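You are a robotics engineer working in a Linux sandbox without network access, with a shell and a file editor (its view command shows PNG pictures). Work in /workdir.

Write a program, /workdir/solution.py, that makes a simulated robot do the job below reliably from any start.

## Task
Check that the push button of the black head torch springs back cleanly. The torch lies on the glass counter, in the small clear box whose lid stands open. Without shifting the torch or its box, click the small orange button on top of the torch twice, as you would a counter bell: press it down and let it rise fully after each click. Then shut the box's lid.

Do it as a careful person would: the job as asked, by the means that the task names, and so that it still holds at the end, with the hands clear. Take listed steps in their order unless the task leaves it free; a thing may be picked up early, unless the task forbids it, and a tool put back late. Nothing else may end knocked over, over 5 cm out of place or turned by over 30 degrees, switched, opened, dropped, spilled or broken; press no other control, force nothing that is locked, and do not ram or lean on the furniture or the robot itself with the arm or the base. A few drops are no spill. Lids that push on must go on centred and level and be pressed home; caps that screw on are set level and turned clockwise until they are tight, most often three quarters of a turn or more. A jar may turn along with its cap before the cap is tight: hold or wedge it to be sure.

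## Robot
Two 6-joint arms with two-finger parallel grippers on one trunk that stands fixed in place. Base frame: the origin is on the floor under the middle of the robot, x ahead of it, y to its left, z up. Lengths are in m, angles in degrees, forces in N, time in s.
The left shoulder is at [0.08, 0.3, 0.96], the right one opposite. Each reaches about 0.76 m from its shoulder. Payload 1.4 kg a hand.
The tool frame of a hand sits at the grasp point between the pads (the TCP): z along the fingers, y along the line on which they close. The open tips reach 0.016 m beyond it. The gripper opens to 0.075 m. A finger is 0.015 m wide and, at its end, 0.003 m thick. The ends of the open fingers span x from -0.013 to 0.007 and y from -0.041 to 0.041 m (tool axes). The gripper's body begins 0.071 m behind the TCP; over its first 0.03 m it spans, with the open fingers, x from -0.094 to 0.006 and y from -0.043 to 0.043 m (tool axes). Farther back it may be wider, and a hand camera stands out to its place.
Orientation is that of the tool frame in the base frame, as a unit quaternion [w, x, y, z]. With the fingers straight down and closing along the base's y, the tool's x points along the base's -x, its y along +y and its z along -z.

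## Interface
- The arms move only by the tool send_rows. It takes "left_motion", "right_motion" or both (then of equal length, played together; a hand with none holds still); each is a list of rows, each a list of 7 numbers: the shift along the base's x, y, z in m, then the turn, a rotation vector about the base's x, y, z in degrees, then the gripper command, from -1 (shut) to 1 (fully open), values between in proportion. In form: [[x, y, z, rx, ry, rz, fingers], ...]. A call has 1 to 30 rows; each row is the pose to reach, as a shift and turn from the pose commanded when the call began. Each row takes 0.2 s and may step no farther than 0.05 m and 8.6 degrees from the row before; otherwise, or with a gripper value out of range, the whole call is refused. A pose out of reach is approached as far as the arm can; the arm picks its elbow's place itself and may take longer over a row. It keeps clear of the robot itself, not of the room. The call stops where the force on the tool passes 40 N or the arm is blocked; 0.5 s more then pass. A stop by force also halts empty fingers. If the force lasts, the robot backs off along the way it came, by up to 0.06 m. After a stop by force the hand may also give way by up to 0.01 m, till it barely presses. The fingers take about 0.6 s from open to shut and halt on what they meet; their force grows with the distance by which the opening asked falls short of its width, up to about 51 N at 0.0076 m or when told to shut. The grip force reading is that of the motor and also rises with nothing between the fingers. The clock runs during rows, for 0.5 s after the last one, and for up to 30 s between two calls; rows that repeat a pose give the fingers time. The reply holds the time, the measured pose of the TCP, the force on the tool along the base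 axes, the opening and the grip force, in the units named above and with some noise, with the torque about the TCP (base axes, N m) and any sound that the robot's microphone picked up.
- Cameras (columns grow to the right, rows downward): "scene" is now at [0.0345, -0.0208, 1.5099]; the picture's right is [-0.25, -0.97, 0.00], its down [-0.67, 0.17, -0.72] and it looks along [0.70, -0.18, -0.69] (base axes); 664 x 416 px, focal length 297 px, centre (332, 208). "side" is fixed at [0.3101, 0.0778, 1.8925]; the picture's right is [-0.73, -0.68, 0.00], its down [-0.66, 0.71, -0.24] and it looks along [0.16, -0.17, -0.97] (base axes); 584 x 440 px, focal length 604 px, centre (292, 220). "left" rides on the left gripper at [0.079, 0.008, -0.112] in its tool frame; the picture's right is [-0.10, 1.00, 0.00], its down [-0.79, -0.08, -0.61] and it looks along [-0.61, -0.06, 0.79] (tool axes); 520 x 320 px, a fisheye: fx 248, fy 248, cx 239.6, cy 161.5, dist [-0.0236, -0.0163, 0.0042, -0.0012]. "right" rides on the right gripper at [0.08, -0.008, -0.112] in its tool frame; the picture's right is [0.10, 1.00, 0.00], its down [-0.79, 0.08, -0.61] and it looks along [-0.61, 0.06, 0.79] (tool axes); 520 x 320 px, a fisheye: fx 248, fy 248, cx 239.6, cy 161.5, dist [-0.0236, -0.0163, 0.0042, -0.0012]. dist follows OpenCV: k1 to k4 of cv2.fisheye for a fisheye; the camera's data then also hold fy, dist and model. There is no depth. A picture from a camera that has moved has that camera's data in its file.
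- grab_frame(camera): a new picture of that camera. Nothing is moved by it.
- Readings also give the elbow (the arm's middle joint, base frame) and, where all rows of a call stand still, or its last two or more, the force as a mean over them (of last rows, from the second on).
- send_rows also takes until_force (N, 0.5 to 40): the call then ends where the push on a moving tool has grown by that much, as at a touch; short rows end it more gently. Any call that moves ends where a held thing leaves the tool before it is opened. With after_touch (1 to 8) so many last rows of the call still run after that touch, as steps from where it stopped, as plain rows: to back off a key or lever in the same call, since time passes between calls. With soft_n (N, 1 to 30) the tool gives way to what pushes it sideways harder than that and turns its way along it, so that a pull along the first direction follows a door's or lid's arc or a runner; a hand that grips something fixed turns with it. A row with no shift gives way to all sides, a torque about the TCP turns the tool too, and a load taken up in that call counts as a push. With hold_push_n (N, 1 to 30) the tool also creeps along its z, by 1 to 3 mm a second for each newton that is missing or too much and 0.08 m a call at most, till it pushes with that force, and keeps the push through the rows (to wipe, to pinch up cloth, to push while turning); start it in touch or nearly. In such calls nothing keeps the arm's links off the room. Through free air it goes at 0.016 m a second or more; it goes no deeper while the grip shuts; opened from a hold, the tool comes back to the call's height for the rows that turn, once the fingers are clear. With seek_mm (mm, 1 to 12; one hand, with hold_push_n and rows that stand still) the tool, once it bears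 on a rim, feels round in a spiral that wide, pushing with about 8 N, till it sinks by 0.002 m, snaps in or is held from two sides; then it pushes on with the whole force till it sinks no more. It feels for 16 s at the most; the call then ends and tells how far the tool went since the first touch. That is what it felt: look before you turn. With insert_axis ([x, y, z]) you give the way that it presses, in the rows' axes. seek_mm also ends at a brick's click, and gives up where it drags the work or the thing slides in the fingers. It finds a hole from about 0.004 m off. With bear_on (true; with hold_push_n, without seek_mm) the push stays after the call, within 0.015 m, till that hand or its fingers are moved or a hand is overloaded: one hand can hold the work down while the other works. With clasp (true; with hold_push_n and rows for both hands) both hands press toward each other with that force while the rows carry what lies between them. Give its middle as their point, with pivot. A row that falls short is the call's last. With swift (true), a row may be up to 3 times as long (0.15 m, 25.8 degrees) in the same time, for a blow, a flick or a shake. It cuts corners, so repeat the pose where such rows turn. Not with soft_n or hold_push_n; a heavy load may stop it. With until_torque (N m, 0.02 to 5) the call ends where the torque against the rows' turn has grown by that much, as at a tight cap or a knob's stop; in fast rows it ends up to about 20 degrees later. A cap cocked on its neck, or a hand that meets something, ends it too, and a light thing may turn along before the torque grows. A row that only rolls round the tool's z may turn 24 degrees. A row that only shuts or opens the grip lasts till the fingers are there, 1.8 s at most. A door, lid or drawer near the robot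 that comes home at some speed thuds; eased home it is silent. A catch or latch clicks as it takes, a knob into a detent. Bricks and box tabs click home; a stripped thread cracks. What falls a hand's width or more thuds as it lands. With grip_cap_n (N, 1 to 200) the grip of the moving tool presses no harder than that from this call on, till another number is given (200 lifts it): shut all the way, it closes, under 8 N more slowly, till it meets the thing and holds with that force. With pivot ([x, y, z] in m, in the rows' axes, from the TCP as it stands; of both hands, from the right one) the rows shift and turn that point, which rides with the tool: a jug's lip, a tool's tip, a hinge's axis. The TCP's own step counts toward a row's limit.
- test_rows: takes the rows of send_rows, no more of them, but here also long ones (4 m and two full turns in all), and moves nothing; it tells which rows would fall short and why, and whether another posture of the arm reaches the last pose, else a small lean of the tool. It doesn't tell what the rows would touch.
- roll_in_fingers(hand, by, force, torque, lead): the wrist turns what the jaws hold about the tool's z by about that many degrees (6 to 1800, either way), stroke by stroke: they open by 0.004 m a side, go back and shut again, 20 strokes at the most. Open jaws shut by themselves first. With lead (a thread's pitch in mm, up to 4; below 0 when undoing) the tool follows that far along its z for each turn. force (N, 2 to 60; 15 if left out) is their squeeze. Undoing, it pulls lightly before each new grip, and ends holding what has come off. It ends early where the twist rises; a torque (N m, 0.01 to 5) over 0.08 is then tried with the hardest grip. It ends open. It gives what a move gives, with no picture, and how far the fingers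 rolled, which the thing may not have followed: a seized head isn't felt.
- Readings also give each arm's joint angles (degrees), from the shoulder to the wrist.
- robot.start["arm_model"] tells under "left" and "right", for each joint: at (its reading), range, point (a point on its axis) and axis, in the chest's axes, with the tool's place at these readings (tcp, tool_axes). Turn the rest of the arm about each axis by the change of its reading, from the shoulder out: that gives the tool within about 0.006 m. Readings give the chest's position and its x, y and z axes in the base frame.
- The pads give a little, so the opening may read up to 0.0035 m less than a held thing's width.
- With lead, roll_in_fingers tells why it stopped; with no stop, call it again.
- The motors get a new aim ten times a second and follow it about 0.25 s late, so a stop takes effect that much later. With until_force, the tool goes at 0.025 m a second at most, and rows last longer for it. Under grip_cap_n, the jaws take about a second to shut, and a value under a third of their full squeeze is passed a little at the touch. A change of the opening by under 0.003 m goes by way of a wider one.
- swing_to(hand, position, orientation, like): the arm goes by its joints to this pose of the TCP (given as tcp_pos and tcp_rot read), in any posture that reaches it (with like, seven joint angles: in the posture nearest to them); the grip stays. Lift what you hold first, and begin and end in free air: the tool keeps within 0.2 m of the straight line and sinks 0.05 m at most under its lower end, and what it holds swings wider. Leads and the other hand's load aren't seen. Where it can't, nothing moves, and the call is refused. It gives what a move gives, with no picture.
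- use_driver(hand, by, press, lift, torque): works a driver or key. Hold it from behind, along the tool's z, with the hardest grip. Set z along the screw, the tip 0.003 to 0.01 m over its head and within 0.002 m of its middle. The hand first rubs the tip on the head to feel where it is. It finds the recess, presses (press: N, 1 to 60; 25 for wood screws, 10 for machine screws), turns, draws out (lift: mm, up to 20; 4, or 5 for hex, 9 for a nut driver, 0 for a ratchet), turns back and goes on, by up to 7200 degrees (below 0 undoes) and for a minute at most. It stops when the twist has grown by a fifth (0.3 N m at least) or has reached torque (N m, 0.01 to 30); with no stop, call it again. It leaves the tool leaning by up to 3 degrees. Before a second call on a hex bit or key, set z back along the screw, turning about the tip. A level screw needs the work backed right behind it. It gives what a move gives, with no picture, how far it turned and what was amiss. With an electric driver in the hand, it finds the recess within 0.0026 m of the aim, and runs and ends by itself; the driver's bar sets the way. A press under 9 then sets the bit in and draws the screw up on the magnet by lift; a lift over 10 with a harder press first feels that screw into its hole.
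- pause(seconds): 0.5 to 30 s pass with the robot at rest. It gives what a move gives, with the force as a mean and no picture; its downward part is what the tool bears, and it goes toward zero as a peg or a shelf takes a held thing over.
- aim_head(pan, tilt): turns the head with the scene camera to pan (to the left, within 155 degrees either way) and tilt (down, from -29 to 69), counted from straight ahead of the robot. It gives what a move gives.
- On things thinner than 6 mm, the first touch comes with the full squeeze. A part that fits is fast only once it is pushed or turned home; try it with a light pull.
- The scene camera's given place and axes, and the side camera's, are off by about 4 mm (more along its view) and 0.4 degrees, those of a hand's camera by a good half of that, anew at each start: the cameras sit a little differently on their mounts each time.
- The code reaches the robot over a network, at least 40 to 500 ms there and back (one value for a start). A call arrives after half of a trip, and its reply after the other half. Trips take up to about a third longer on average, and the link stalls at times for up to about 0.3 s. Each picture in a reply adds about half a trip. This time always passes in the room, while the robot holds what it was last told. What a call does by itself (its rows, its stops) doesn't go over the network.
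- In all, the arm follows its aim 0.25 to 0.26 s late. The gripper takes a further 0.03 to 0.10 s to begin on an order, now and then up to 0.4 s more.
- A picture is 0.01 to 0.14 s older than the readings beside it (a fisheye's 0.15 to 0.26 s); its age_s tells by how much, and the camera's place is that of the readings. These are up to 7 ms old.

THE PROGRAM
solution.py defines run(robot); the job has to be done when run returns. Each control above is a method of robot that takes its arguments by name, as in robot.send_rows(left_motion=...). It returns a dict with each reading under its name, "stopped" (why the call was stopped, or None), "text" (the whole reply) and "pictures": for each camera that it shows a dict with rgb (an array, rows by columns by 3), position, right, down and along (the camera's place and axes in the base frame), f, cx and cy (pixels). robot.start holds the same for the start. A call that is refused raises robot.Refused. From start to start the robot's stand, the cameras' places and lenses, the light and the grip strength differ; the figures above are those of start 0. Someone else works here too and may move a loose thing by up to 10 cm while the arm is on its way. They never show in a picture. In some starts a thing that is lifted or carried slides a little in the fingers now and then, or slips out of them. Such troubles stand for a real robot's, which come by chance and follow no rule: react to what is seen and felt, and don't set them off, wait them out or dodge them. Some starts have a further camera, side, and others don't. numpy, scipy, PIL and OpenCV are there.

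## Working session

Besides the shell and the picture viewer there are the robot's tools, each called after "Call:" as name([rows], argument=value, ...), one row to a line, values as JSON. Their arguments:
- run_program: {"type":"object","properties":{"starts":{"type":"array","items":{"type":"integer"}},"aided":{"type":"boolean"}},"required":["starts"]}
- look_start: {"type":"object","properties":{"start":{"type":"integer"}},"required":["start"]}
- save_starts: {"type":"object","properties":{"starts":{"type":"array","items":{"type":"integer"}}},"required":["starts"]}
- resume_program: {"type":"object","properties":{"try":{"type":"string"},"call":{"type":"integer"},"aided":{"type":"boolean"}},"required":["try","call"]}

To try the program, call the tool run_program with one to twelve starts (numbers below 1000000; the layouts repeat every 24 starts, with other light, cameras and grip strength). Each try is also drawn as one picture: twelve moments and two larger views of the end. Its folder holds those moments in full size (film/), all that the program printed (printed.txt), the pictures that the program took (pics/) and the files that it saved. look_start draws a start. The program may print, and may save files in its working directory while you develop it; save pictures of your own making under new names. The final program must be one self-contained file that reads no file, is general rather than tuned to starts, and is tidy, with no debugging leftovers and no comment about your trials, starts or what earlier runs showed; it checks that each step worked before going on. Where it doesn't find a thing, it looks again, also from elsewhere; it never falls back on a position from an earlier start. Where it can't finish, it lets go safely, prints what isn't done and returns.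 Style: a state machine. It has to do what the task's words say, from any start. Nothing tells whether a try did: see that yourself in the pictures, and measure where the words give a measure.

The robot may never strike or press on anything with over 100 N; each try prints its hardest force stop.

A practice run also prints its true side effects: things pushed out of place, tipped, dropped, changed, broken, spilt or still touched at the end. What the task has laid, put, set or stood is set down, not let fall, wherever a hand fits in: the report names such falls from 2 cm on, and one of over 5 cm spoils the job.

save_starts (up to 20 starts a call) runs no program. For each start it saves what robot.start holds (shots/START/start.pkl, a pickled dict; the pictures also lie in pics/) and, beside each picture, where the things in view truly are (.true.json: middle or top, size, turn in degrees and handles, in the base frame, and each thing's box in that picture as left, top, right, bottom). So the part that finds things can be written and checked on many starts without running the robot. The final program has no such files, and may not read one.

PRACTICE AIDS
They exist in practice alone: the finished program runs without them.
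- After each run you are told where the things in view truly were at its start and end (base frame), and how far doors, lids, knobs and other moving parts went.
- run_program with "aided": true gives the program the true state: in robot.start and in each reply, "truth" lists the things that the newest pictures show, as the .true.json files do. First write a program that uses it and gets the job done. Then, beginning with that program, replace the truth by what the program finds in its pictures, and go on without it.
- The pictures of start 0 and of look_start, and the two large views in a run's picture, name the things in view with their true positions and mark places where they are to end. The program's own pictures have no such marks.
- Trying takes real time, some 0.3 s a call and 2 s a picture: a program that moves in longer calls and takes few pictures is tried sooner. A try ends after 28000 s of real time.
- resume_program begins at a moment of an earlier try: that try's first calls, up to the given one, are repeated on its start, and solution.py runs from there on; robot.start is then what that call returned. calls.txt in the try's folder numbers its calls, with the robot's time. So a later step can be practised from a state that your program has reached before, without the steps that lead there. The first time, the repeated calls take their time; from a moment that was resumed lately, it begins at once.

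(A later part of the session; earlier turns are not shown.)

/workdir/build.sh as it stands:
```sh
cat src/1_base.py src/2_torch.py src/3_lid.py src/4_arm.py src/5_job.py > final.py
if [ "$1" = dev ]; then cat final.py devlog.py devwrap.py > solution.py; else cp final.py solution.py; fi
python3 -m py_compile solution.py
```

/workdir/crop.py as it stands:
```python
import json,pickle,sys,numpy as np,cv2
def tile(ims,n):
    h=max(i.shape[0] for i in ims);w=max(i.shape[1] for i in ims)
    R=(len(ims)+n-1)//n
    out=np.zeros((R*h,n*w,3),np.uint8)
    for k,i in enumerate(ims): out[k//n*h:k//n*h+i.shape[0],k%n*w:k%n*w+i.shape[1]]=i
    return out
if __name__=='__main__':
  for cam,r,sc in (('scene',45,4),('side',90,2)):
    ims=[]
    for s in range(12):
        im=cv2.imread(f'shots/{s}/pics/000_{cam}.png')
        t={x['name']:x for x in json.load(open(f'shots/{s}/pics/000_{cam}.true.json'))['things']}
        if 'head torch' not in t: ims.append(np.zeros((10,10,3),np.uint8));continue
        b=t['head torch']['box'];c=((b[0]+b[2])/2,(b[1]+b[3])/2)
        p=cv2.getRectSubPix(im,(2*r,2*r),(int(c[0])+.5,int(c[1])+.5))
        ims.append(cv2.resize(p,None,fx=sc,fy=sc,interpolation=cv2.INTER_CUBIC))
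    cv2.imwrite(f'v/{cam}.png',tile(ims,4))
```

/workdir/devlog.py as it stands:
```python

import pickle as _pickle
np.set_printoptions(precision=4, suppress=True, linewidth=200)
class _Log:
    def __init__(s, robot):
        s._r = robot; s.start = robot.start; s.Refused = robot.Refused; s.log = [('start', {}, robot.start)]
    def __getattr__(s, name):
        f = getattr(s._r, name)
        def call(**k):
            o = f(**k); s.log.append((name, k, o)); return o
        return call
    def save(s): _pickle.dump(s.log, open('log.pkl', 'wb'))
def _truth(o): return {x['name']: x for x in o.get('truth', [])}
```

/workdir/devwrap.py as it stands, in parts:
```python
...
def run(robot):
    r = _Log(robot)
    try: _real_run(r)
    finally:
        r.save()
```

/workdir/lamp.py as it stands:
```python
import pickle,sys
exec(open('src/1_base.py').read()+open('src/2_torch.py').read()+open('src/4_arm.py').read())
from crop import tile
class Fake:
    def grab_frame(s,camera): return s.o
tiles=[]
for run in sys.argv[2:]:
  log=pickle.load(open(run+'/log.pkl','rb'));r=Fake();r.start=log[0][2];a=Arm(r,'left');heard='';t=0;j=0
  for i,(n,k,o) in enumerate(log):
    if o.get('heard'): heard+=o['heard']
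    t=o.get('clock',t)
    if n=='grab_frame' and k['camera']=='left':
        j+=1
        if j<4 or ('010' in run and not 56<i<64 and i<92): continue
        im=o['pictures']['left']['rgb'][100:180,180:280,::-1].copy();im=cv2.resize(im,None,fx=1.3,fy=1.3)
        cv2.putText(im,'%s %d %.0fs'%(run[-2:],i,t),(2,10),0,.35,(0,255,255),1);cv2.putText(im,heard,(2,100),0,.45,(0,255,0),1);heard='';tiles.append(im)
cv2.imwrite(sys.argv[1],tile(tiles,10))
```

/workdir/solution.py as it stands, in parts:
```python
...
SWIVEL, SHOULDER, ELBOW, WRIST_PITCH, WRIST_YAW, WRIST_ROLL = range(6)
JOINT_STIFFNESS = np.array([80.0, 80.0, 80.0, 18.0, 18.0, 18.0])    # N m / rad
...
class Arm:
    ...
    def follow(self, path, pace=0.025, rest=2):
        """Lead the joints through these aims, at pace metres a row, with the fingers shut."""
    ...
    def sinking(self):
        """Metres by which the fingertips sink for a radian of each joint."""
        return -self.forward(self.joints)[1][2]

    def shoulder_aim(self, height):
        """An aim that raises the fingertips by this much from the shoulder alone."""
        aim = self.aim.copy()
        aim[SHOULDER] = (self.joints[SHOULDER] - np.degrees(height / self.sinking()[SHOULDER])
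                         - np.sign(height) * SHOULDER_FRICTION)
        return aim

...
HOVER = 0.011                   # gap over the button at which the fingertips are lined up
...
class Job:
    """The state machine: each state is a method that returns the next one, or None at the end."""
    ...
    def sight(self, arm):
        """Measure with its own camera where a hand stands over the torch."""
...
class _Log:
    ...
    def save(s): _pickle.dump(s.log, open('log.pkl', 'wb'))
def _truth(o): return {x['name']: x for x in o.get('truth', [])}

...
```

```bash
cd /workdir; for s in 0 1 2 4 6 12 16 17; do echo == $s; grep TAP runs/015_start$s/printed.txt; done
```

```text
== 0
TAP 2 4.5 1 click/None glow 1.45 -> 3.01 edge [-0.7 -0.4  6.8] [-3.   0.6  6.2] [0.544, -0.03, 0.923] [0.544, -0.031, 0.923]
TAP 2 4.5 0 click glow 2.97 -> 1.42 edge [ 0.  -0.6 17.9] [-1.7  0.7 11.8] [0.544, -0.031, 0.923] [0.545, -0.031, 0.923]
TAP 3 4.5 1 click/None glow 1.39 -> 3.10 edge [-0.5 -0.3 17.8] [-2.2  1.5 10.8] [0.545, -0.031, 0.923] [0.545, -0.031, 0.923]
TAP 3 4.5 0 click glow 3.11 -> 1.44 edge [-0.3  0.6  7.2] [-1.1  1.3  4.9] [0.545, -0.031, 0.923] [0.546, -0.032, 0.923]
TAP 1 4.5 1 click/None glow 1.43 -> 3.10 edge [-0.2  0.5 10.2] [-2.9  2.3  7.6] [0.546, -0.032, 0.923] [0.547, -0.033, 0.923]
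TAP 1 4.5 0 click glow 3.08 -> 1.42 edge [-0.3 -0.5 17.6] [-3.9  2.7 12.8] [0.547, -0.033, 0.923] [0.549, -0.035, 0.923]
TAP 2 3.5 0 click glow 1.42 -> 1.60 edge [-0.5 -0.1  8.3] [-2.6  1.3 10.9] [0.549, -0.035, 0.923] [0.549, -0.035, 0.923]
TAP 2 5.5 0 None glow 1.60 -> 1.43 edge [-0.2  0.  15.6] [-2.1  1.2  2.6] [0.549, -0.035, 0.923] [0.55, -0.036, 0.923]
== 1
TAP 2 4.5 1 click/None glow 1.46 -> 3.08 edge [0.2 0.  8.8] [-2.4 -1.   7. ] [0.594, 0.02, 0.923] [0.594, 0.02, 0.923]
TAP 2 4.5 0 click glow 3.06 -> 1.45 edge [0.4 0.1 9. ] [-1.7  1.3 13.7] [0.594, 0.02, 0.923] [0.594, 0.02, 0.923]
TAP 3 4.5 1 click/None glow 1.41 -> 3.06 edge [ 0.7  0.5 17.8] [-0.4  1.5 15.8] [0.594, 0.02, 0.923] [0.594, 0.019, 0.923]
TAP 3 4.5 0 click glow 3.04 -> 1.49 edge [ 0.9 -0.2 15.8] [-0.9  0.4  4.8] [0.594, 0.019, 0.923] [0.595, 0.019, 0.923]
TAP 1 4.5 1 click/None glow 1.47 -> 3.09 edge [ 0.2 -0.3  6.7] [-1.8  0.6  6.3] [0.595, 0.019, 0.923] [0.595, 0.019, 0.923]
TAP 1 4.5 0 None glow 3.07 -> 3.04 edge [ 0.8  0.  10.3] [ 1.3  1.3 12.8] [0.595, 0.019, 0.923] [0.596, 0.018, 0.923]
TAP 2 3.5 0 click glow 3.06 -> 1.48 edge [ 0.5  0.9 12.9] [-1.2  2.   7.1] [0.596, 0.018, 0.923] [0.597, 0.018, 0.923]
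TAP 2 5.5 0 click glow 1.43 -> 2.93 edge [-0.6 -0.9 16.4] [-1.3  0.5 13.1] [0.597, 0.018, 0.923] [0.597, 0.018, 0.923]
== 2
TAP 2 4.5 1 click/None glow 1.28 -> 1.30 edge [0.5 0.6 9.3] [-1.   1.3 13.8] [0.544, 0.02, 0.923] [0.544, 0.02, 0.923]
TAP 2 4.5 0 click glow 1.28 -> 1.31 edge [ 0.5 -0.8 14.2] [ 0.1 -0.2  6.1] [0.544, 0.02, 0.923] [0.543, 0.02, 0.923]
TAP 3 4.5 1 click/None glow 1.31 -> 1.31 edge [ 0.1 -0.2  6.1] [-0.7  0.6  6. ] [0.543, 0.02, 0.923] [0.543, 0.02, 0.923]
TAP 3 4.5 0 None glow 1.31 -> 1.32 edge [-0.7  0.6  6. ] [-0.8  1.1  7.4] [0.543, 0.02, 0.923] [0.543, 0.02, 0.923]
TAP 1 4.5 1 None/None glow 1.27 -> 1.28 edge [ 0.9  0.3 14.1] [-0.1  0.7 13.7] [0.543, 0.02, 0.923] [0.543, 0.02, 0.923]
TAP 1 4.5 0 None glow 1.28 -> 1.31 edge [-0.1  0.7 13.7] [-1.6  1.6  6.8] [0.543, 0.02, 0.923] [0.543, 0.02, 0.923]
TAP 2 3.5 0 None glow 1.27 -> 1.29 edge [ 0.4 -0.3 14.8] [-0.6  0.5 10.6] [0.543, 0.02, 0.923] [0.543, 0.02, 0.923]
TAP 2 5.5 0 None glow 1.29 -> 1.29 edge [-0.6  0.5 10.6] [ 0.1  0.6 12.8] [0.543, 0.02, 0.923] [0.543, 0.02, 0.923]
== 4
TAP 2 4.5 1 click/None glow 1.43 -> 2.98 edge [ 0.  -0.5  7.5] [-2.1  0.6  5.4] [0.594, 0.02, 0.923] [0.594, 0.02, 0.923]
TAP 2 4.5 0 click glow 2.97 -> 1.42 edge [-0.6 -0.3 11.3] [-1.2 -0.1  7. ] [0.594, 0.02, 0.923] [0.594, 0.02, 0.923]
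TAP 3 4.5 1 click/None glow 1.40 -> 2.98 edge [-0.6 -0.3 14.4] [-2.6  1.   7.1] [0.594, 0.02, 0.923] [0.595, 0.019, 0.923]
TAP 3 4.5 0 click glow 2.98 -> 1.44 edge [-1.  -0.4 13.7] [-2.1  0.9 11.1] [0.595, 0.019, 0.923] [0.596, 0.018, 0.923]
TAP 1 4.5 1 click/None glow 1.43 -> 1.44 edge [ 0.8  0.1 12.2] [-1.5  0.8  9.5] [0.596, 0.018, 0.923] [0.598, 0.017, 0.923]
TAP 1 4.5 0 click glow 1.42 -> 1.44 edge [ 1.1  0.1 15. ] [-0.7  0.9  7. ] [0.598, 0.017, 0.923] [0.599, 0.017, 0.923]
TAP 2 3.5 0 None glow 1.44 -> 1.45 edge [-0.7  0.9  7. ] [-2.7  3.3  3.8] [0.599, 0.017, 0.923] [0.6, 0.015, 0.923]
TAP 2 5.5 0 click glow 1.41 -> 1.48 edge [ 0.4 -0.9 13.8] [-0.3 -0.6  4.7] [0.6, 0.015, 0.923] [0.6, 0.015, 0.923]
== 6
TAP 2 4.5 1 None/None glow 1.43 -> 1.41 edge [0.1 0.  9.3] [-0.1 -0.2 12.4] [0.594, 0.02, 0.923] [0.594, 0.019, 0.923]
TAP 2 4.5 0 click glow 1.41 -> 2.85 edge [-0.1 -0.2 12.4] [-1.7  1.6  5.2] [0.594, 0.019, 0.923] [0.596, 0.016, 0.923]
TAP 3 4.5 1 click/None glow 2.93 -> 1.34 edge [ 0.  -0.6  7.4] [-3.7  1.  11.8] [0.596, 0.016, 0.923] [0.598, 0.014, 0.923]
TAP 3 4.5 0 None glow 1.30 -> 1.26 edge [ 0.5  0.3 14.1] [-1.6  0.8  6.3] [0.598, 0.014, 0.923] [0.599, 0.012, 0.923]
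TAP 1 4.5 1 click/None glow 1.23 -> 2.42 edge [-0.1  0.7 17.8] [-1.5  1.6 17.5] [0.599, 0.012, 0.923] [0.6, 0.011, 0.923]
TAP 1 4.5 0 click glow 2.44 -> 1.09 edge [0.9 0.4 6.7] [-1.9  1.   5.5] [0.6, 0.011, 0.923] [0.601, 0.011, 0.923]
TAP 2 3.5 0 click glow 1.05 -> 1.17 edge [ 0.3  0.8 12.2] [-1.   1.7  6.4] [0.601, 0.011, 0.923] [0.602, 0.01, 0.923]
TAP 2 5.5 0 click glow 1.17 -> 1.00 edge [ 0.6  0.2 11.4] [0.  0.5 3.7] [0.602, 0.01, 0.923] [0.603, 0.009, 0.923]
== 12
TAP 2 4.5 1 click/None glow 1.22 -> 1.21 edge [ 0.3  0.6 16.2] [-0.6  1.  17.5] [0.494, 0.07, 0.923] [0.494, 0.07, 0.923]
TAP 2 4.5 0 None glow 1.21 -> 1.21 edge [-0.6  1.  17.5] [-1.1  1.  17.8] [0.494, 0.07, 0.923] [0.494, 0.07, 0.923]
TAP 3 4.5 1 click/None glow 1.21 -> 1.20 edge [-0.1  0.2 12.7] [-0.6  0.3 13.1] [0.494, 0.07, 0.923] [0.494, 0.07, 0.923]
TAP 3 4.5 0 click glow 1.20 -> 1.21 edge [-0.6  0.3 13.1] [-1.8  0.4 14.6] [0.494, 0.07, 0.923] [0.493, 0.07, 0.923]
TAP 1 4.5 1 None/None glow 1.20 -> 1.20 edge [ 0.6 -0.6 16.2] [-0.3  0.4 17.2] [0.493, 0.07, 0.923] [0.493, 0.07, 0.923]
TAP 1 4.5 0 None glow 1.20 -> 1.21 edge [-0.3  0.4 17.2] [-2.   1.5 15.2] [0.493, 0.07, 0.923] [0.493, 0.07, 0.923]
TAP 2 3.5 0 click glow 1.21 -> 1.21 edge [ 0.3  0.2 11.9] [-0.4 -0.2 14.1] [0.493, 0.07, 0.923] [0.493, 0.07, 0.923]
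TAP 2 5.5 0 None glow 1.21 -> 1.20 edge [-0.4 -0.2 14.1] [-1.6  0.2 12.1] [0.493, 0.07, 0.923] [0.493, 0.07, 0.923]
== 16
TAP 2 4.5 1 click/None glow 1.31 -> 1.31 edge [0.6 0.1 9.4] [ 0.5  0.2 10.8] [0.494, -0.03, 0.923] [0.494, -0.03, 0.923]
TAP 2 4.5 0 None glow 1.31 -> 1.30 edge [ 0.5  0.2 10.8] [-0.3  1.2 13. ] [0.494, -0.03, 0.923] [0.494, -0.03, 0.923]
TAP 3 4.5 1 click/None glow 1.30 -> 1.31 edge [ 0.8  0.1 15.2] [ 0.7  0.2 12.7] [0.494, -0.03, 0.923] [0.494, -0.03, 0.923]
TAP 3 4.5 0 None glow 1.31 -> 1.30 edge [ 0.7  0.2 12.7] [ 0.   0.6 13.9] [0.494, -0.03, 0.923] [0.494, -0.03, 0.923]
TAP 1 4.5 1 None/None glow 1.30 -> 1.34 edge [ 0.   0.6 13.9] [-1.1  2.8  7.7] [0.494, -0.03, 0.923] [0.494, -0.03, 0.923]
TAP 1 4.5 0 click glow 1.31 -> 1.32 edge [-0.4 -1.   6.8] [-0.9 -0.3  9.3] [0.494, -0.03, 0.923] [0.494, -0.03, 0.923]
TAP 2 3.5 0 click glow 1.32 -> 1.34 edge [-0.9 -0.3  9.3] [-1.   0.1  8.7] [0.494, -0.03, 0.923] [0.494, -0.03, 0.923]
TAP 2 5.5 0 click glow 1.34 -> 1.31 edge [-1.   0.1  8.7] [-1.7  1.4 11.6] [0.494, -0.03, 0.923] [0.493, -0.03, 0.923]
== 17
TAP 2 4.5 1 click/None glow 1.25 -> 2.75 edge [-0.6 -0.4 10.2] [-0.9  0.3  8.4] [0.494, 0.02, 0.923] [0.494, 0.02, 0.923]
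TAP 2 4.5 0 click glow 2.75 -> 1.24 edge [-0.9  0.3  8.4] [-0.6  0.7 11.8] [0.494, 0.02, 0.923] [0.494, 0.02, 0.923]
TAP 3 4.5 1 None/None glow 1.24 -> 1.24 edge [-0.6  0.7 11.8] [-0.6  0.9 11.5] [0.494, 0.02, 0.923] [0.493, 0.02, 0.923]
TAP 3 4.5 0 None glow 1.24 -> 1.25 edge [-0.6  0.9 11.5] [-1.7  2.2 10.6] [0.493, 0.02, 0.923] [0.493, 0.02, 0.923]
TAP 1 4.5 1 click/None glow 1.23 -> 2.87 edge [ 0.7  0.9 11.5] [1.  0.6 7.8] [0.493, 0.02, 0.923] [0.493, 0.02, 0.923]
TAP 1 4.5 0 None glow 2.87 -> 1.21 edge [1.  0.6 7.8] [-0.8  1.7 14.8] [0.493, 0.02, 0.923] [0.493, 0.02, 0.923]
TAP 2 3.5 0 click glow 1.24 -> 1.25 edge [-0.5  0.   6.4] [-0.8  0.4  7.3] [0.493, 0.02, 0.923] [0.493, 0.02, 0.923]
TAP 2 5.5 0 None glow 1.25 -> 1.24 edge [-0.8  0.4  7.3] [-1.   1.2 13.3] [0.493, 0.02, 0.923] [0.493, 0.02, 0.923]
```

```bash
cd /workdir; cat > lamp2.py <<'E'
import pickle,sys,cv2,numpy as np
from crop import tile
tiles=[]
for run in sys.argv[2:]:
  log=pickle.load(open(run+'/log.pkl','rb'));heard='';j=0;prev=None;row=[]
  for i,(n,k,o) in enumerate(log):
    if o.get('heard'): heard+=o['heard']
    if n=='send_rows': prev=k
    if n=='grab_frame' and k['camera']=='left':
        j+=1
        if j>3 and len(prev['left_motion'])<9 and (abs(np.array(prev['left_motion'])[:,2]).max()>.022):
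            im=o['pictures']['left']['rgb'][70:190,160:310,::-1].copy();im=cv2.resize(im,None,fx=1.2,fy=1.2)
            cv2.putText(im,'%s %d'%(run[-2:],i),(2,10),0,.35,(0,255,255),1);cv2.putText(im,heard,(2,135),0,.45,(0,255,0),1);row.append(im)
        heard=''
  row=row[:8]
  tiles+=row+[row[0]*0]*(8-len(row))
cv2.imwrite(sys.argv[1],tile(tiles,8))
E
python3 lamp2.py v/l.png runs/015_start{2,12,16,17,0}
```

```text
(no output)
```

View /workdir/v/l.png

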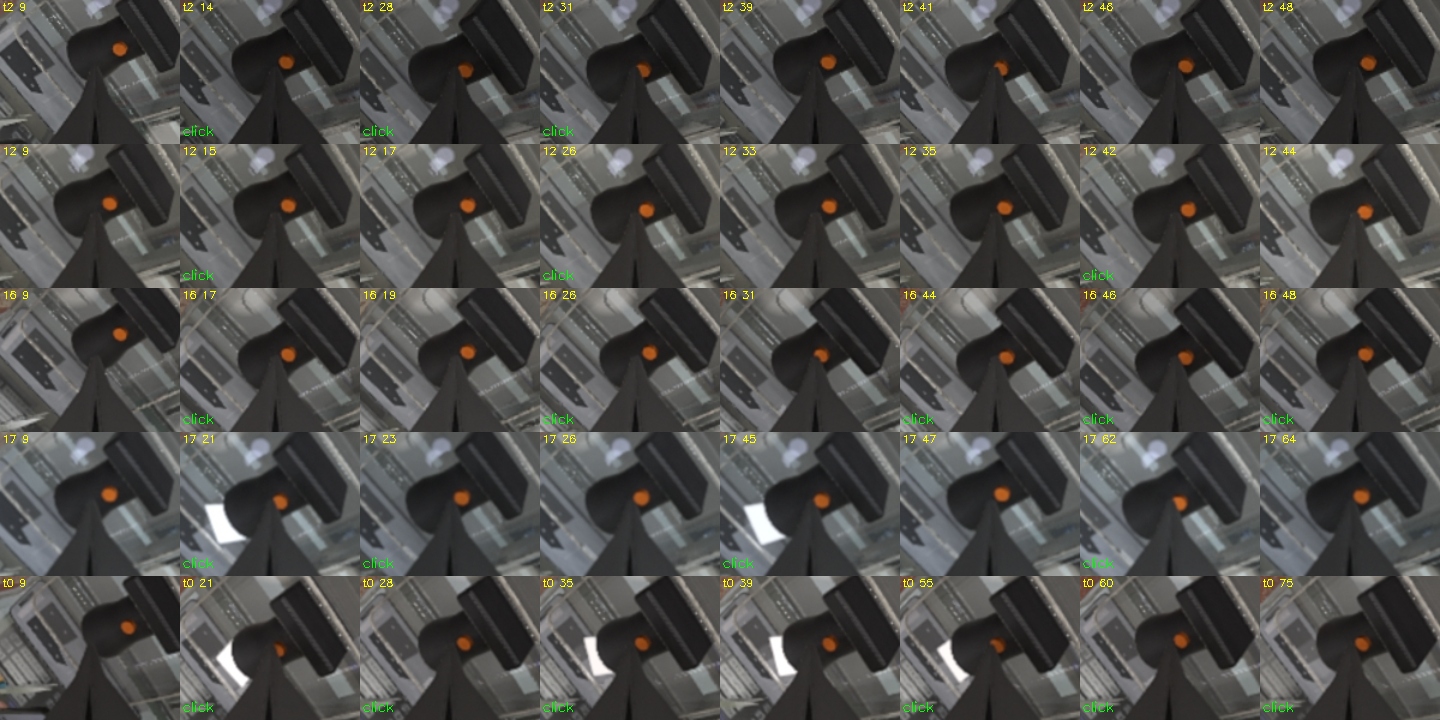

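```bash
cd /workdir; for s in 0 1 2 4 6 12 16 17; do echo == $s; grep -B3 'TAP . 4.5 1' runs/015_start$s/printed.txt | grep -v -e sight -e '^--' | awk '/TAP/{print prev2; print $0} {prev2=prev; prev=$0}' | cut -c1-130; done; python3 - <<'E'
import pickle
log=pickle.load(open('/workdir/runs/015_start12/log.pkl','rb'))
for i in (13,31):
    n,k,o=log[i]; print(n,list(o.keys()),list(o['pictures'].keys())); print(o['text'][:1500])
E
```

```text
== 0
      move 19 l t28.5 [534.6 -25.6 934.1] [-0.1  1.3  2.8 -0.   0.4 -0.2] click 0.0015 [0.544, -0.03, 0.923] 105.0
TAP 2 4.5 1 click/None glow 1.45 -> 3.01 edge [-0.7 -0.4  6.8] [-3.   0.6  6.2] [0.544, -0.03, 0.923] [0.544, -0.031, 0.923]
      move 33 l t50.4 [539.3 -24.5 934. ] [ 0.   2.1  1.8  1.   0.6 -0.2] click 0.0015 [0.545, -0.031, 0.923] 105.0
TAP 3 4.5 1 click/None glow 1.39 -> 3.10 edge [-0.5 -0.3 17.8] [-2.2  1.5 10.8] [0.545, -0.031, 0.923] [0.545, -0.031, 0.923]
      move 53 l t83.1 [539.8 -25.9 933.8] [-0.1  1.5  2.7  0.4  0.6 -0.3] click 0.0015 [0.547, -0.033, 0.923] 105.0
TAP 1 4.5 1 click/None glow 1.43 -> 3.10 edge [-0.2  0.5 10.2] [-2.9  2.3  7.6] [0.546, -0.032, 0.923] [0.547, -0.033, 0.923]
== 1
      move 16 l t24.0 [585.7  10.1 946.8] [ 0.   2.6  0.6  2.1  0.8 -0.2] click 0.0015 [0.594, 0.02, 0.923] 105.0
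TAP 2 4.5 1 click/None glow 1.46 -> 3.08 edge [0.2 0.  8.8] [-2.4 -1.   7. ] [0.594, 0.02, 0.923] [0.594, 0.02, 0.923]
      move 25 l t38.3 [586.4   9.9 946.9] [-0.1  2.   1.6  1.5  0.6 -0.4] click 0.0015 [0.594, 0.019, 0.923] 105.0
TAP 3 4.5 1 click/None glow 1.41 -> 3.06 edge [ 0.7  0.5 17.8] [-0.4  1.5 15.8] [0.594, 0.02, 0.923] [0.594, 0.019, 0.923]
      move 37 l t51.2 [586.2   9.5 946.9] [ 0.   2.6  0.5  2.   0.6 -0.3] click 0.0015 [0.595, 0.019, 0.923] 105.0
TAP 1 4.5 1 click/None glow 1.47 -> 3.09 edge [ 0.2 -0.3  6.7] [-1.8  0.6  6.3] [0.595, 0.019, 0.923] [0.595, 0.019, 0.923]
== 2
      move 12 l t17.7 [538.8  16.3 943.6] [ 0.   2.4  0.7  1.5  0.6 -0.2] click 0.0015 [0.544, 0.02, 0.923] 105.0
TAP 2 4.5 1 click/None glow 1.28 -> 1.30 edge [0.5 0.6 9.3] [-1.   1.3 13.8] [0.544, 0.02, 0.923] [0.544, 0.02, 0.923]
      move 29 l t36.4 [536.5  16.2 943.5] [-0.1  2.3  0.6  1.2  0.5 -0.1] click 0.0015 [0.543, 0.02, 0.923] 105.0
TAP 3 4.5 1 click/None glow 1.31 -> 1.31 edge [ 0.1 -0.2  6.1] [-0.7  0.6  6. ] [0.543, 0.02, 0.923] [0.543, 0.02, 0.923]
      move 37 l t45.4 [537.1  16.7 943.7] [-0.1  2.1  1.2  0.8  0.5 -0.2]  0.0015 [0.543, 0.02, 0.923] 105.0
TAP 1 4.5 1 None/None glow 1.27 -> 1.28 edge [ 0.9  0.3 14.1] [-0.1  0.7 13.7] [0.543, 0.02, 0.923] [0.543, 0.02, 0.923]
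== 4
      move 16 l t27.7 [585.   19.8 936.8] [ 0.1  2.5  0.4  2.1  0.6 -0.2] click 0.0015 [0.594, 0.02, 0.923] 105.0
TAP 2 4.5 1 click/None glow 1.43 -> 2.98 edge [ 0.  -0.5  7.5] [-2.1  0.6  5.4] [0.594, 0.02, 0.923] [0.594, 0.02, 0.923]
      move 26 l t47.0 [584.7  19.4 936.3] [ 0.   1.8  1.6  1.   0.6 -0.3] click 0.0015 [0.595, 0.019, 0.923] 105.0
TAP 3 4.5 1 click/None glow 1.40 -> 2.98 edge [-0.6 -0.3 14.4] [-2.6  1.   7.1] [0.594, 0.02, 0.923] [0.595, 0.019, 0.923]
      move 37 l t58.7 [591.   17.8 936.7] [ 0.1  2.1  1.1  2.2  0.8 -0.3] click 0.0015 [0.598, 0.017, 0.923] 105.0
TAP 1 4.5 1 click/None glow 1.43 -> 1.44 edge [ 0.8  0.1 12.2] [-1.5  0.8  9.5] [0.596, 0.018, 0.923] [0.598, 0.017, 0.923]
== 6
      move 17 l t31.3 [586.6  19.6 930.2] [ 0.   1.9  1.3  1.4  0.6 -0.3]  0.0003 [0.594, 0.019, 0.923] 105.0
TAP 2 4.5 1 None/None glow 1.43 -> 1.41 edge [0.1 0.  9.3] [-0.1 -0.2 12.4] [0.594, 0.02, 0.923] [0.594, 0.019, 0.923]
      move 31 l t49.9 [589.8  16.6 929.5] [ 0.   1.8  1.7  1.1  0.6 -0.2] click -0.0 [0.597, 0.014, 0.923] 105.0
TAP 3 4.5 1 click/None glow 2.93 -> 1.34 edge [ 0.  -0.6  7.4] [-3.7  1.  11.8] [0.596, 0.016, 0.923] [0.598, 0.014, 0.923]
      move 43 l t63.3 [592.8  15.2 929.3] [-0.1  1.8  1.8  0.9  0.6 -0.2] click -0.0 [0.599, 0.012, 0.923] 105.0
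TAP 1 4.5 1 click/None glow 1.23 -> 2.42 edge [-0.1  0.7 17.8] [-1.5  1.6 17.5] [0.599, 0.012, 0.923] [0.6, 0.011, 0.923]
== 12
      move 13 l t15.1 [487.3  67.5 940.6] [ 0.   1.9  0.9  0.8  0.6 -0.2] click 0.0015 [0.494, 0.07, 0.923] 105.0
TAP 2 4.5 1 click/None glow 1.22 -> 1.21 edge [ 0.3  0.6 16.2] [-0.6  1.  17.5] [0.494, 0.07, 0.923] [0.494, 0.07, 0.923]
      move 24 l t25.6 [488.2  66.6 940.8] [ 0.   1.8  1.1  0.9  0.5 -0.1] click 0.0015 [0.494, 0.07, 0.923] 105.0
TAP 3 4.5 1 click/None glow 1.21 -> 1.20 edge [-0.1  0.2 12.7] [-0.6  0.3 13.1] [0.494, 0.07, 0.923] [0.494, 0.07, 0.923]
      move 31 l t32.2 [487.   66.  940.6] [-0.1  2.   0.6  1.   0.4 -0.2]  0.0015 [0.493, 0.07, 0.923] 105.0
TAP 1 4.5 1 None/None glow 1.20 -> 1.20 edge [ 0.6 -0.6 16.2] [-0.3  0.4 17.2] [0.493, 0.07, 0.923] [0.493, 0.07, 0.923]
== 16
      move 15 l t16.8 [486.5 -26.2 935.7] [ 0.   2.   0.7  1.   0.5 -0.2] click 0.0015 [0.494, -0.03, 0.923] 105.0
TAP 2 4.5 1 click/None glow 1.31 -> 1.31 edge [0.6 0.1 9.4] [ 0.5  0.2 10.8] [0.494, -0.03, 0.923] [0.494, -0.03, 0.923]
      move 24 l t25.6 [486.8 -25.9 935.5] [ 0.   2.1  0.7  1.2  0.5 -0.1] click 0.0015 [0.494, -0.03, 0.923] 105.0
TAP 3 4.5 1 click/None glow 1.30 -> 1.31 edge [ 0.8  0.1 15.2] [ 0.7  0.2 12.7] [0.494, -0.03, 0.923] [0.494, -0.03, 0.923]
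      move 29 l t31.1 [485.4 -24.5 935.5] [ 0.   2.1  0.6  1.   0.4 -0.1]  0.0015 [0.494, -0.03, 0.923] 105.0
TAP 1 4.5 1 None/None glow 1.30 -> 1.34 edge [ 0.   0.6 13.9] [-1.1  2.8  7.7] [0.494, -0.03, 0.923] [0.494, -0.03, 0.923]
== 17
      move 19 l t23.4 [485.3  14.3 941. ] [-0.1  2.4  0.4  1.4  0.7 -0.2] click 0.0015 [0.494, 0.02, 0.922] 105.0
TAP 2 4.5 1 click/None glow 1.25 -> 2.75 edge [-0.6 -0.4 10.2] [-0.9  0.3  8.4] [0.494, 0.02, 0.923] [0.494, 0.02, 0.923]
      move 24 l t29.9 [486.7  16.7 941.3] [ 0.   1.8  1.3  0.8  0.6 -0.2]  0.0015 [0.493, 0.02, 0.923] 105.0
TAP 3 4.5 1 None/None glow 1.24 -> 1.24 edge [-0.6  0.7 11.8] [-0.6  0.9 11.5] [0.494, 0.02, 0.923] [0.493, 0.02, 0.923]
      move 43 l t51.2 [486.3  15.3 941. ] [-0.1  1.4  2.2  0.1  0.6 -0.2] click 0.0015 [0.493, 0.02, 0.923] 105.0
TAP 1 4.5 1 click/None glow 1.23 -> 2.87 edge [ 0.7  0.9 11.5] [1.  0.6 7.8] [0.493, 0.02, 0.923] [0.493, 0.02, 0.923]
send_rows ['stopped', 'text', 'clock', 'left_tcp_pos', 'left_tcp_rot', 'left_contact_force', 'left_moment', 'left_grip_width', 'left_grip_force', 'left_joint angles', 'left_elbow', 'right_tcp_pos', 'right_tcp_rot', 'right_contact_force', 'right_moment', 'right_grip_width', 'right_grip_force', 'right_joint angles', 'right_elbow', "left joints allow a turn about the tool's z of", 'chest position', 'chest axes', 'head pan, tilt', 'heard', 'truth', 'pictures'] []
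clock: 15.1
left_tcp_pos: [0.4836, 0.07, 0.956]
left_tcp_rot: [0.061, -0.507, 0.85, -0.127]
left_contact_force: [3.2, -0.2, 6.6]
left_moment: [0.1, 0.05, 0.03]
left_grip_width: 0.0
left_grip_force: 39.4
left_joint angles: [22.2, 33.6, 0.0, 68.7, 61.8, 86.9, 84.3]
left_elbow: [0.2165, 0.2367, 1.179]
right_tcp_pos: [0.2383, -0.4613, 1.0343]
right_tcp_rot: [0.003, 0.003, 1.0, 0.0]
right_contact_force: [0.5, 0.6, -0.4]
right_moment: [0.0, 0.02, -0.01]
right_grip_width: 0.075
right_grip_force: 0.0
right_joint angles: [-36.2, 1.3, 0.0, 90.8, 87.6, 89.8, -35.9]
right_elbow: [0.0839, -0.3171, 1.2239]
left joints allow a turn about the tool's z of: [210.0, -30.0]
chest position: [-0.0001, -0.0, 0.96]
chest axes: [[1.0, 0.0, 0.0001], [0.0, 1.0, 0.0], [-0.0001, 0.0, 1.0]]
head pan, tilt: [-5.9, 43.8]
heard: click
send_rows ['stopped', 'text', 'clock', 'left_tcp_pos', 'left_tcp_rot', 'left_contact_force', 'left_moment', 'left_grip_width', 'left_grip_force', 'left_joint angles', 'left_elbow', 'right_tcp_pos', 'right_tcp_rot', 'right_contact_force', 'right_moment', 'right_grip_width', 'right_grip_force', 'right_joint angles', 'right_elbow', "left joints allow a turn about the tool's z of", 'chest position', 'chest axes', 'head pan, tilt', 'truth', 'pictures'] []
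clock: 32.2
left_tcp_pos: [0.4831, 0.0685, 0.9559]
left_tcp_rot: [0.065, -0.506, 0.85, -0.131]
left_contact_force: [-2.5, 0.9, 4.1]
left_moment: [-0.04, 0.01, -0.05]
left_grip_width: 0.0
left_grip_force: 39.3
left_joint angles: [22.4, 33.0, 0.0, 69.9, 60.7, 87.0, 84.4]
left_elbow: [0.2099, 0.2367, 1.1769]
right_tcp_pos: [0.2383, -0.4612, 1.0343]
right_tcp_rot: [0.003, 0.003, 1.0, 0.0]
right_contact_force: [-0.8, -0.6, -0.7]
right_moment: [0.01, 0.04, 0.04]
right_grip_width: 0.075
right_grip_force: 0.1
right_joint angles: [-36.2, 1.3, 0.0, 90.8, 87.6, 89.8, -35.9]
right_elbow: [0.0839, -0.3171, 1.2239]
left joints allow a turn about the tool's z of: [210.0, -30.0]
chest position: [0.0, -0.0, 0.96]
chest axes: [[1.0, 0.0, 0.0001], [0.0, 1.0, 0.0], [-0.0001, 0.0, 1.0]]
head pan, tilt: [-5.9, 43.8]
```

View /workdir/runs/015_start12/film.png

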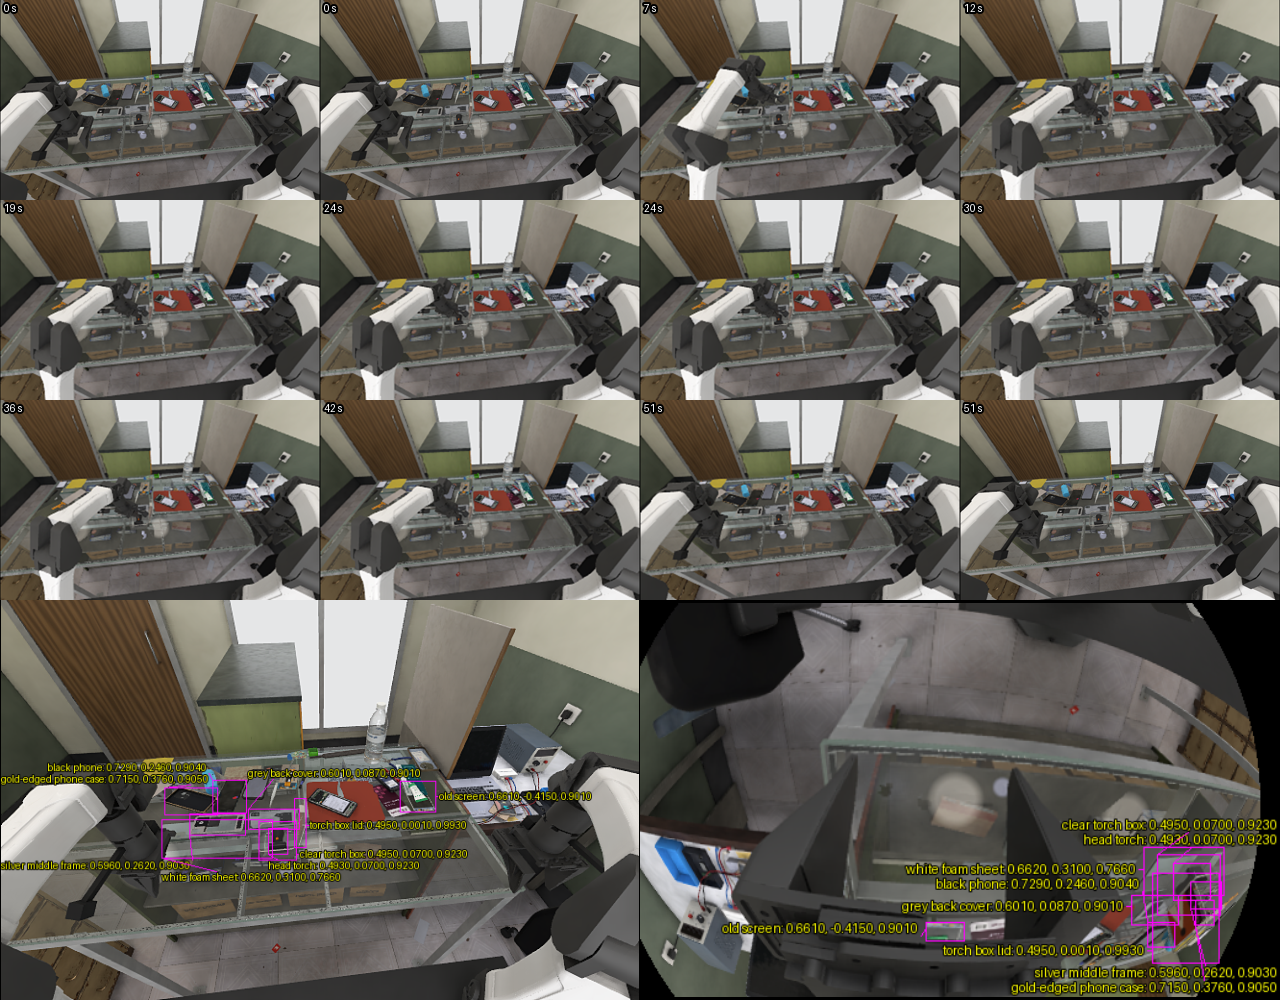

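```bash
cd /workdir; grep -v '^ *$' runs/011_start2/printed.txt | cut -c1-170 | head -70; python3 lamp.py v/l.png runs/011_start2 runs/012_start9 runs/008_start13
```

```text
head [ 0.0059  0.0004 -0.0008] -0.06793846507168473 0.688
heading -30.031264035668737 lean 40
far cal True [ 1.348  -0.1779 -4.3913] m1.00 seen [ -0.5 -10.6   7.2] [-3.6 -0.   0.1] edge [  7.56   6.9  117.29] btn -0.0 [0.544, 0.02, 0.923] [0.545, 0.02, 0.923]
heading -30.031264035668737 lean 30
mid cal True [ 0.6826 -0.3493 -3.7398] m0.98 seen [-0.9 -7.8  5.4] [-3.2  0.3  0.2] edge [-1.43  1.48 67.31] btn -0.0 [0.544, 0.02, 0.923] [0.545, 0.02, 0.923]
near cal True [ 0.9552 -0.3061 -4.1351] m0.93 seen [ 0.3 -4.5  4.3] [-3.4 -0.3  0.4] edge [-0.65  0.03 15.09] btn -0.0 [0.544, 0.02, 0.923] [0.545, 0.02, 0.923]
hover cal True [ 0.4121 -0.4283 -3.3667] m0.80 seen [ 0.6 -4.3  3.8] [-3.6 -0.3  0.3] edge [-1.71 -0.42 13.67] btn -0.0 [0.544, 0.02, 0.923] [0.545, 0.02, 0.923]
calls 2
   al0 cal True [ 0.2897 -0.438  -3.1383] m0.84 seen [ 0.1 -4.4  4.3] [-3.6 -0.4  0.4] edge [ 0.07 -0.32 14.37] btn -0.0 [0.544, 0.02, 0.923] [0.545, 0.02, 0.923]
TAP 0 err [ 0.04 -0.63 -0.08  0.02  0.06  0.09]
    heard None 21.9
   after cal True [ 0.8321 -0.381  -4.0056] m0.80 seen [ 0.7 -2.9  4.1] [-4.3 -0.3  0.3] edge [0.21 0.03 5.93] btn -0.0 [0.544, 0.02, 0.923] [0.545, 0.02, 0.923]
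TAP 1 err [ 0.14 -1.15 -0.08 -0.08 -0.04  0.09]
    heard None 29.0
   after cal True [ 1.1672 -0.3538 -4.5685] m0.82 seen [ 0.7 -3.   4.4] [-4.  -0.2  0.5] edge [1.16 0.27 5.87] btn -0.0 [0.544, 0.02, 0.923] [0.545, 0.02, 0.923]
TAP 1.5 err [ 0.04 -1.15 -0.08  0.02 -0.14 -0.01]
    heard click 33.4
   after cal True [ 1.3233 -0.3498 -4.8522] m0.98 seen [ 1.5 -4.3  4.6] [-3.7 -0.2  0.6] edge [0.35 0.69 7.92] btn -0.0 [0.545, 0.019, 0.923] [0.545, 0.02, 0.923]
TAP 2 err [ 0.04 -1.06  0.02 -0.08 -0.04  0.09]
    heard click 38.2
   after cal True [ 1.3524 -0.3481 -4.9097] m0.89 seen [ 2.3 -5.4  4.7] [-3.6 -0.2  0.6] edge [-0.25  1.04  9.72] btn -0.0 [0.546, 0.019, 0.923] [0.545, 0.02, 0.923]
TAP 2.5 err [ 0.04 -0.94  0.22 -0.08  0.06 -0.01]
    heard None 43.0
   after cal True [ 1.5148 -0.3355 -5.1951] m0.89 seen [ 2.3 -5.4  4.5] [-3.7 -0.2  0.5] edge [-0.71  1.92  7.58] btn -0.0 [0.546, 0.018, 0.923] [0.545, 0.02, 0.923]
calls 3
   al0 cal False [ 1.5473 -0.33   -5.2391] m0.93 seen [ 2.4 -5.5  4.7] [-3.6 -0.1  0.6] edge [-0.14 -0.42 10.09] btn -0.0 [0.546, 0.018, 0.923] [0.545, 0.02, 0.923]
TAP 3 err [ 0.04 -0.64 -0.38  0.18 -0.33 -0.01]
    heard click 52.1
   after cal False [ 1.6583 -0.3238 -5.4376] m0.97 seen [ 3.3 -5.6  4.7] [-3.6 -0.3  0.7] edge [-1.45 -0.96  8.8 ] btn -0.0 [0.547, 0.018, 0.923] [0.545, 0.02, 0.923]
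calls 2
   al0 cal False [ 1.6517 -0.3176 -5.4093] m1.00 seen [ 3.7 -5.5  4.6] [-3.6 -0.3  0.8] edge [-0.67 -0.44 11.09] btn -0.0 [0.547, 0.018, 0.923] [0.545, 0.02, 0.923]
TAP 4 err [ 0.04 -0.8  -0.18 -0.17  0.5   0.09]
    heard click 60.4
   after cal False [ 1.5856 -0.3203 -5.2879] m1.00 seen [ 3.8 -6.1  5.1] [-3.6 -0.   0.7] edge [0.46 0.93 8.82] btn -0.0 [0.548, 0.017, 0.923] [0.545, 0.02, 0.923]
TAP 5 err [ 0.04 -0.9  -0.18  0.13  0.1  -0.01]
    heard click 66.4
   after cal False [ 1.591  -0.3148 -5.2866] m0.99 seen [ 4.6 -7.5  5.5] [-3.4  0.   0.8] edge [0.19 2.66 9.15] btn -0.0 [0.548, 0.016, 0.923] [0.545, 0.02, 0.923]
calls 2
   al0 cal False [ 1.5769 -0.313  -5.2565] m1.00 seen [ 4.1 -7.8  5.5] [-3.4  0.1  0.7] edge [ 0.42  0.35 11.28] btn -0.0 [0.548, 0.016, 0.923] [0.545, 0.02, 0.923]
TAP 6 err [-0.06 -0.74 -0.18 -0.32 -0.38 -0.11]
    heard click 75.5
   after cal False [ 1.5516 -0.3133 -5.2075] m0.99 seen [ 5.  -7.5  5.5] [-3.4  0.2  0.8] edge [-0.13 -0.71  9.05] btn -0.0 [0.549, 0.016, 0.923] [0.545, 0.02, 0.923]
```

View /workdir/v/l.png

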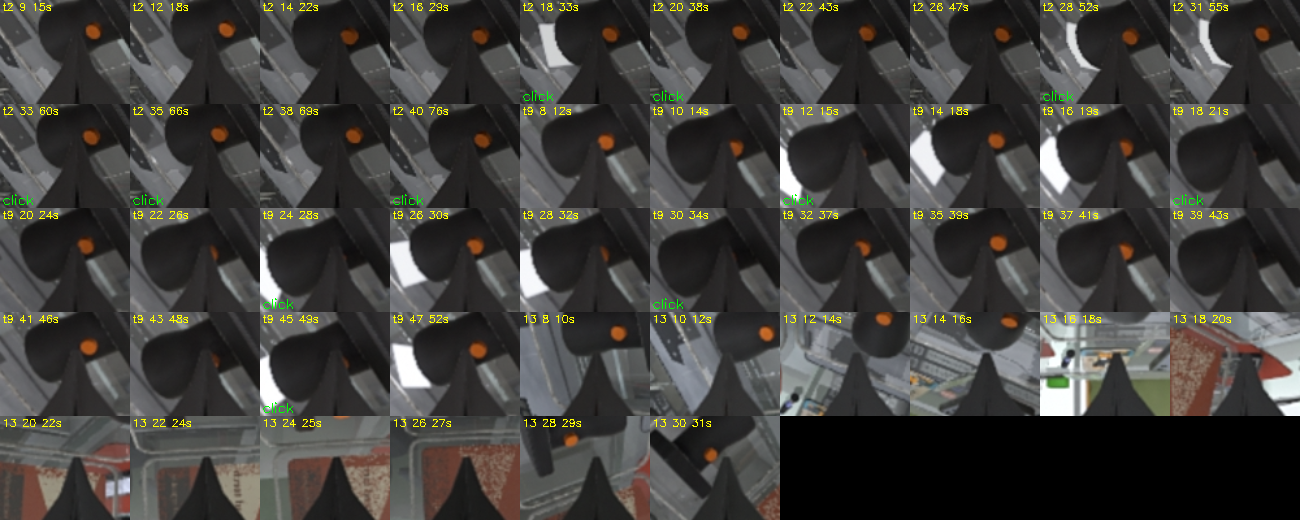

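```bash
cd /workdir; python3 - <<'E'
import pickle,numpy as np,cv2
from crop import tile
log=pickle.load(open('/workdir/runs/010_start0/log.pkl','rb'))
tiles=[];h='';b=''
for i,(n,k,o) in enumerate(log):
    t={x['name']:x for x in o.get('truth',[])}
    if n=='send_rows':
        h+=o.get('heard','') or ''; b=str(t.get('torch button',{}).get('now','?')); z=o['left_tcp_pos'][2]; nr=len(k['left_motion']); dz=k['left_motion'][-1][2]
    if n=='grab_frame' and k['camera']=='left' and i>12:
        im=o['pictures']['left']['rgb'][100:180,180:280,::-1].copy();im=cv2.resize(im,None,fx=1.3,fy=1.3)
        cv2.putText(im,'%d z%.1f d%.1f'%(i,z*1e3,dz*1e3),(2,10),0,.35,(0,255,255),1);cv2.putText(im,h+' '+b+' '+str(t.get('torch button',{}).get('now','?')),(2,100),0,.33,(0,255,0),1);h='';tiles.append(im)
cv2.imwrite('v/l.png',tile(tiles,11))
E
```

```text
(no output)
```

View /workdir/v/l.png

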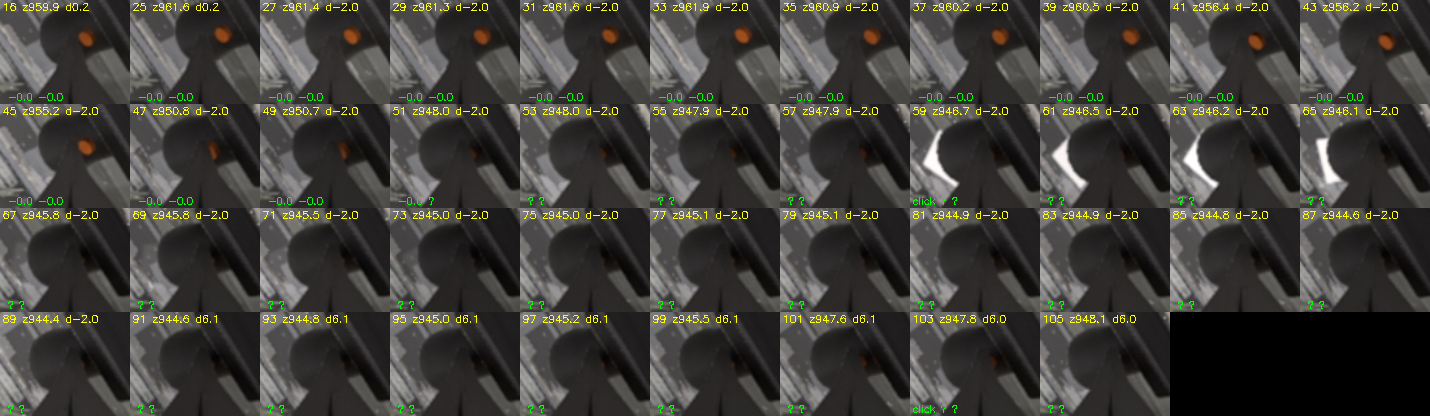

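```bash
cd /workdir; python3 - <<'E'
s=open('devwrap.py').read()
s='''
_say = print
_lines = []
def print(*a): _lines.append(' '.join(map(str, a)))
''' + s.replace("        r.save()","        r.save(); open('log.txt','w').write('\\n'.join(_lines)+'\\n'); _say('\\n'.join(l for l in _lines if not l.startswith(' ') and not l.isupper() and not l.startswith('TAP')))")
open('devwrap.py','w').write(s)
E
cat > exp11.py <<'E'

PLAN=[(6,40),(25,40),(6,3),(12,40),(3,40),(25,3),(12,12),(6,6)]
def _press(self):
    arm=self.left
    if not hasattr(self,'n'): self.n=0
    down,up=PLAN[self.n]; self.n+=1; F=4.5
    hover=arm.joints
    touch=hover.copy(); touch[SHOULDER]=arm.shoulder_aim(-self.edge[2]-.0025)[SHOULDER]
    pressed=touch+np.degrees(arm.sinking()*F/JOINT_STIFFNESS)
    lifted=hover.copy(); lifted[SHOULDER]=arm.shoulder_aim(max(HOVER+.006-self.edge[2],.001))[SHOULDER]
    g0=self.glow; e0=self.edge.copy(); c0=_truth(arm.reading).get('head torch',{}).get('centre')
    arm.follow([touch,pressed],pace=down*1e-3,rest=1); h=str(arm.reading.get('heard')); b=_truth(arm.reading).get('torch button',{}).get('now')
    self.sight(arm); g1=self.glow; e1=self.edge.copy()
    arm.follow([lifted],pace=up*1e-3); h+='/'+str(arm.reading.get('heard'))
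    self.sight(arm)
    print('TAP',down,up,h,b,'glow %.2f %.2f %.2f'%(g0,g1,self.glow),'edge',(e0*1e3).round(1),(e1*1e3).round(1),(self.edge*1e3).round(1),_truth(arm.reading).get('head torch',{}).get('centre'))
    return self.line_up if self.n<len(PLAN) else None
_press.__name__='press'
Job.press=_press
E
sh build.sh dev; cat exp11.py >> solution.py
```

```text
(no output)
```

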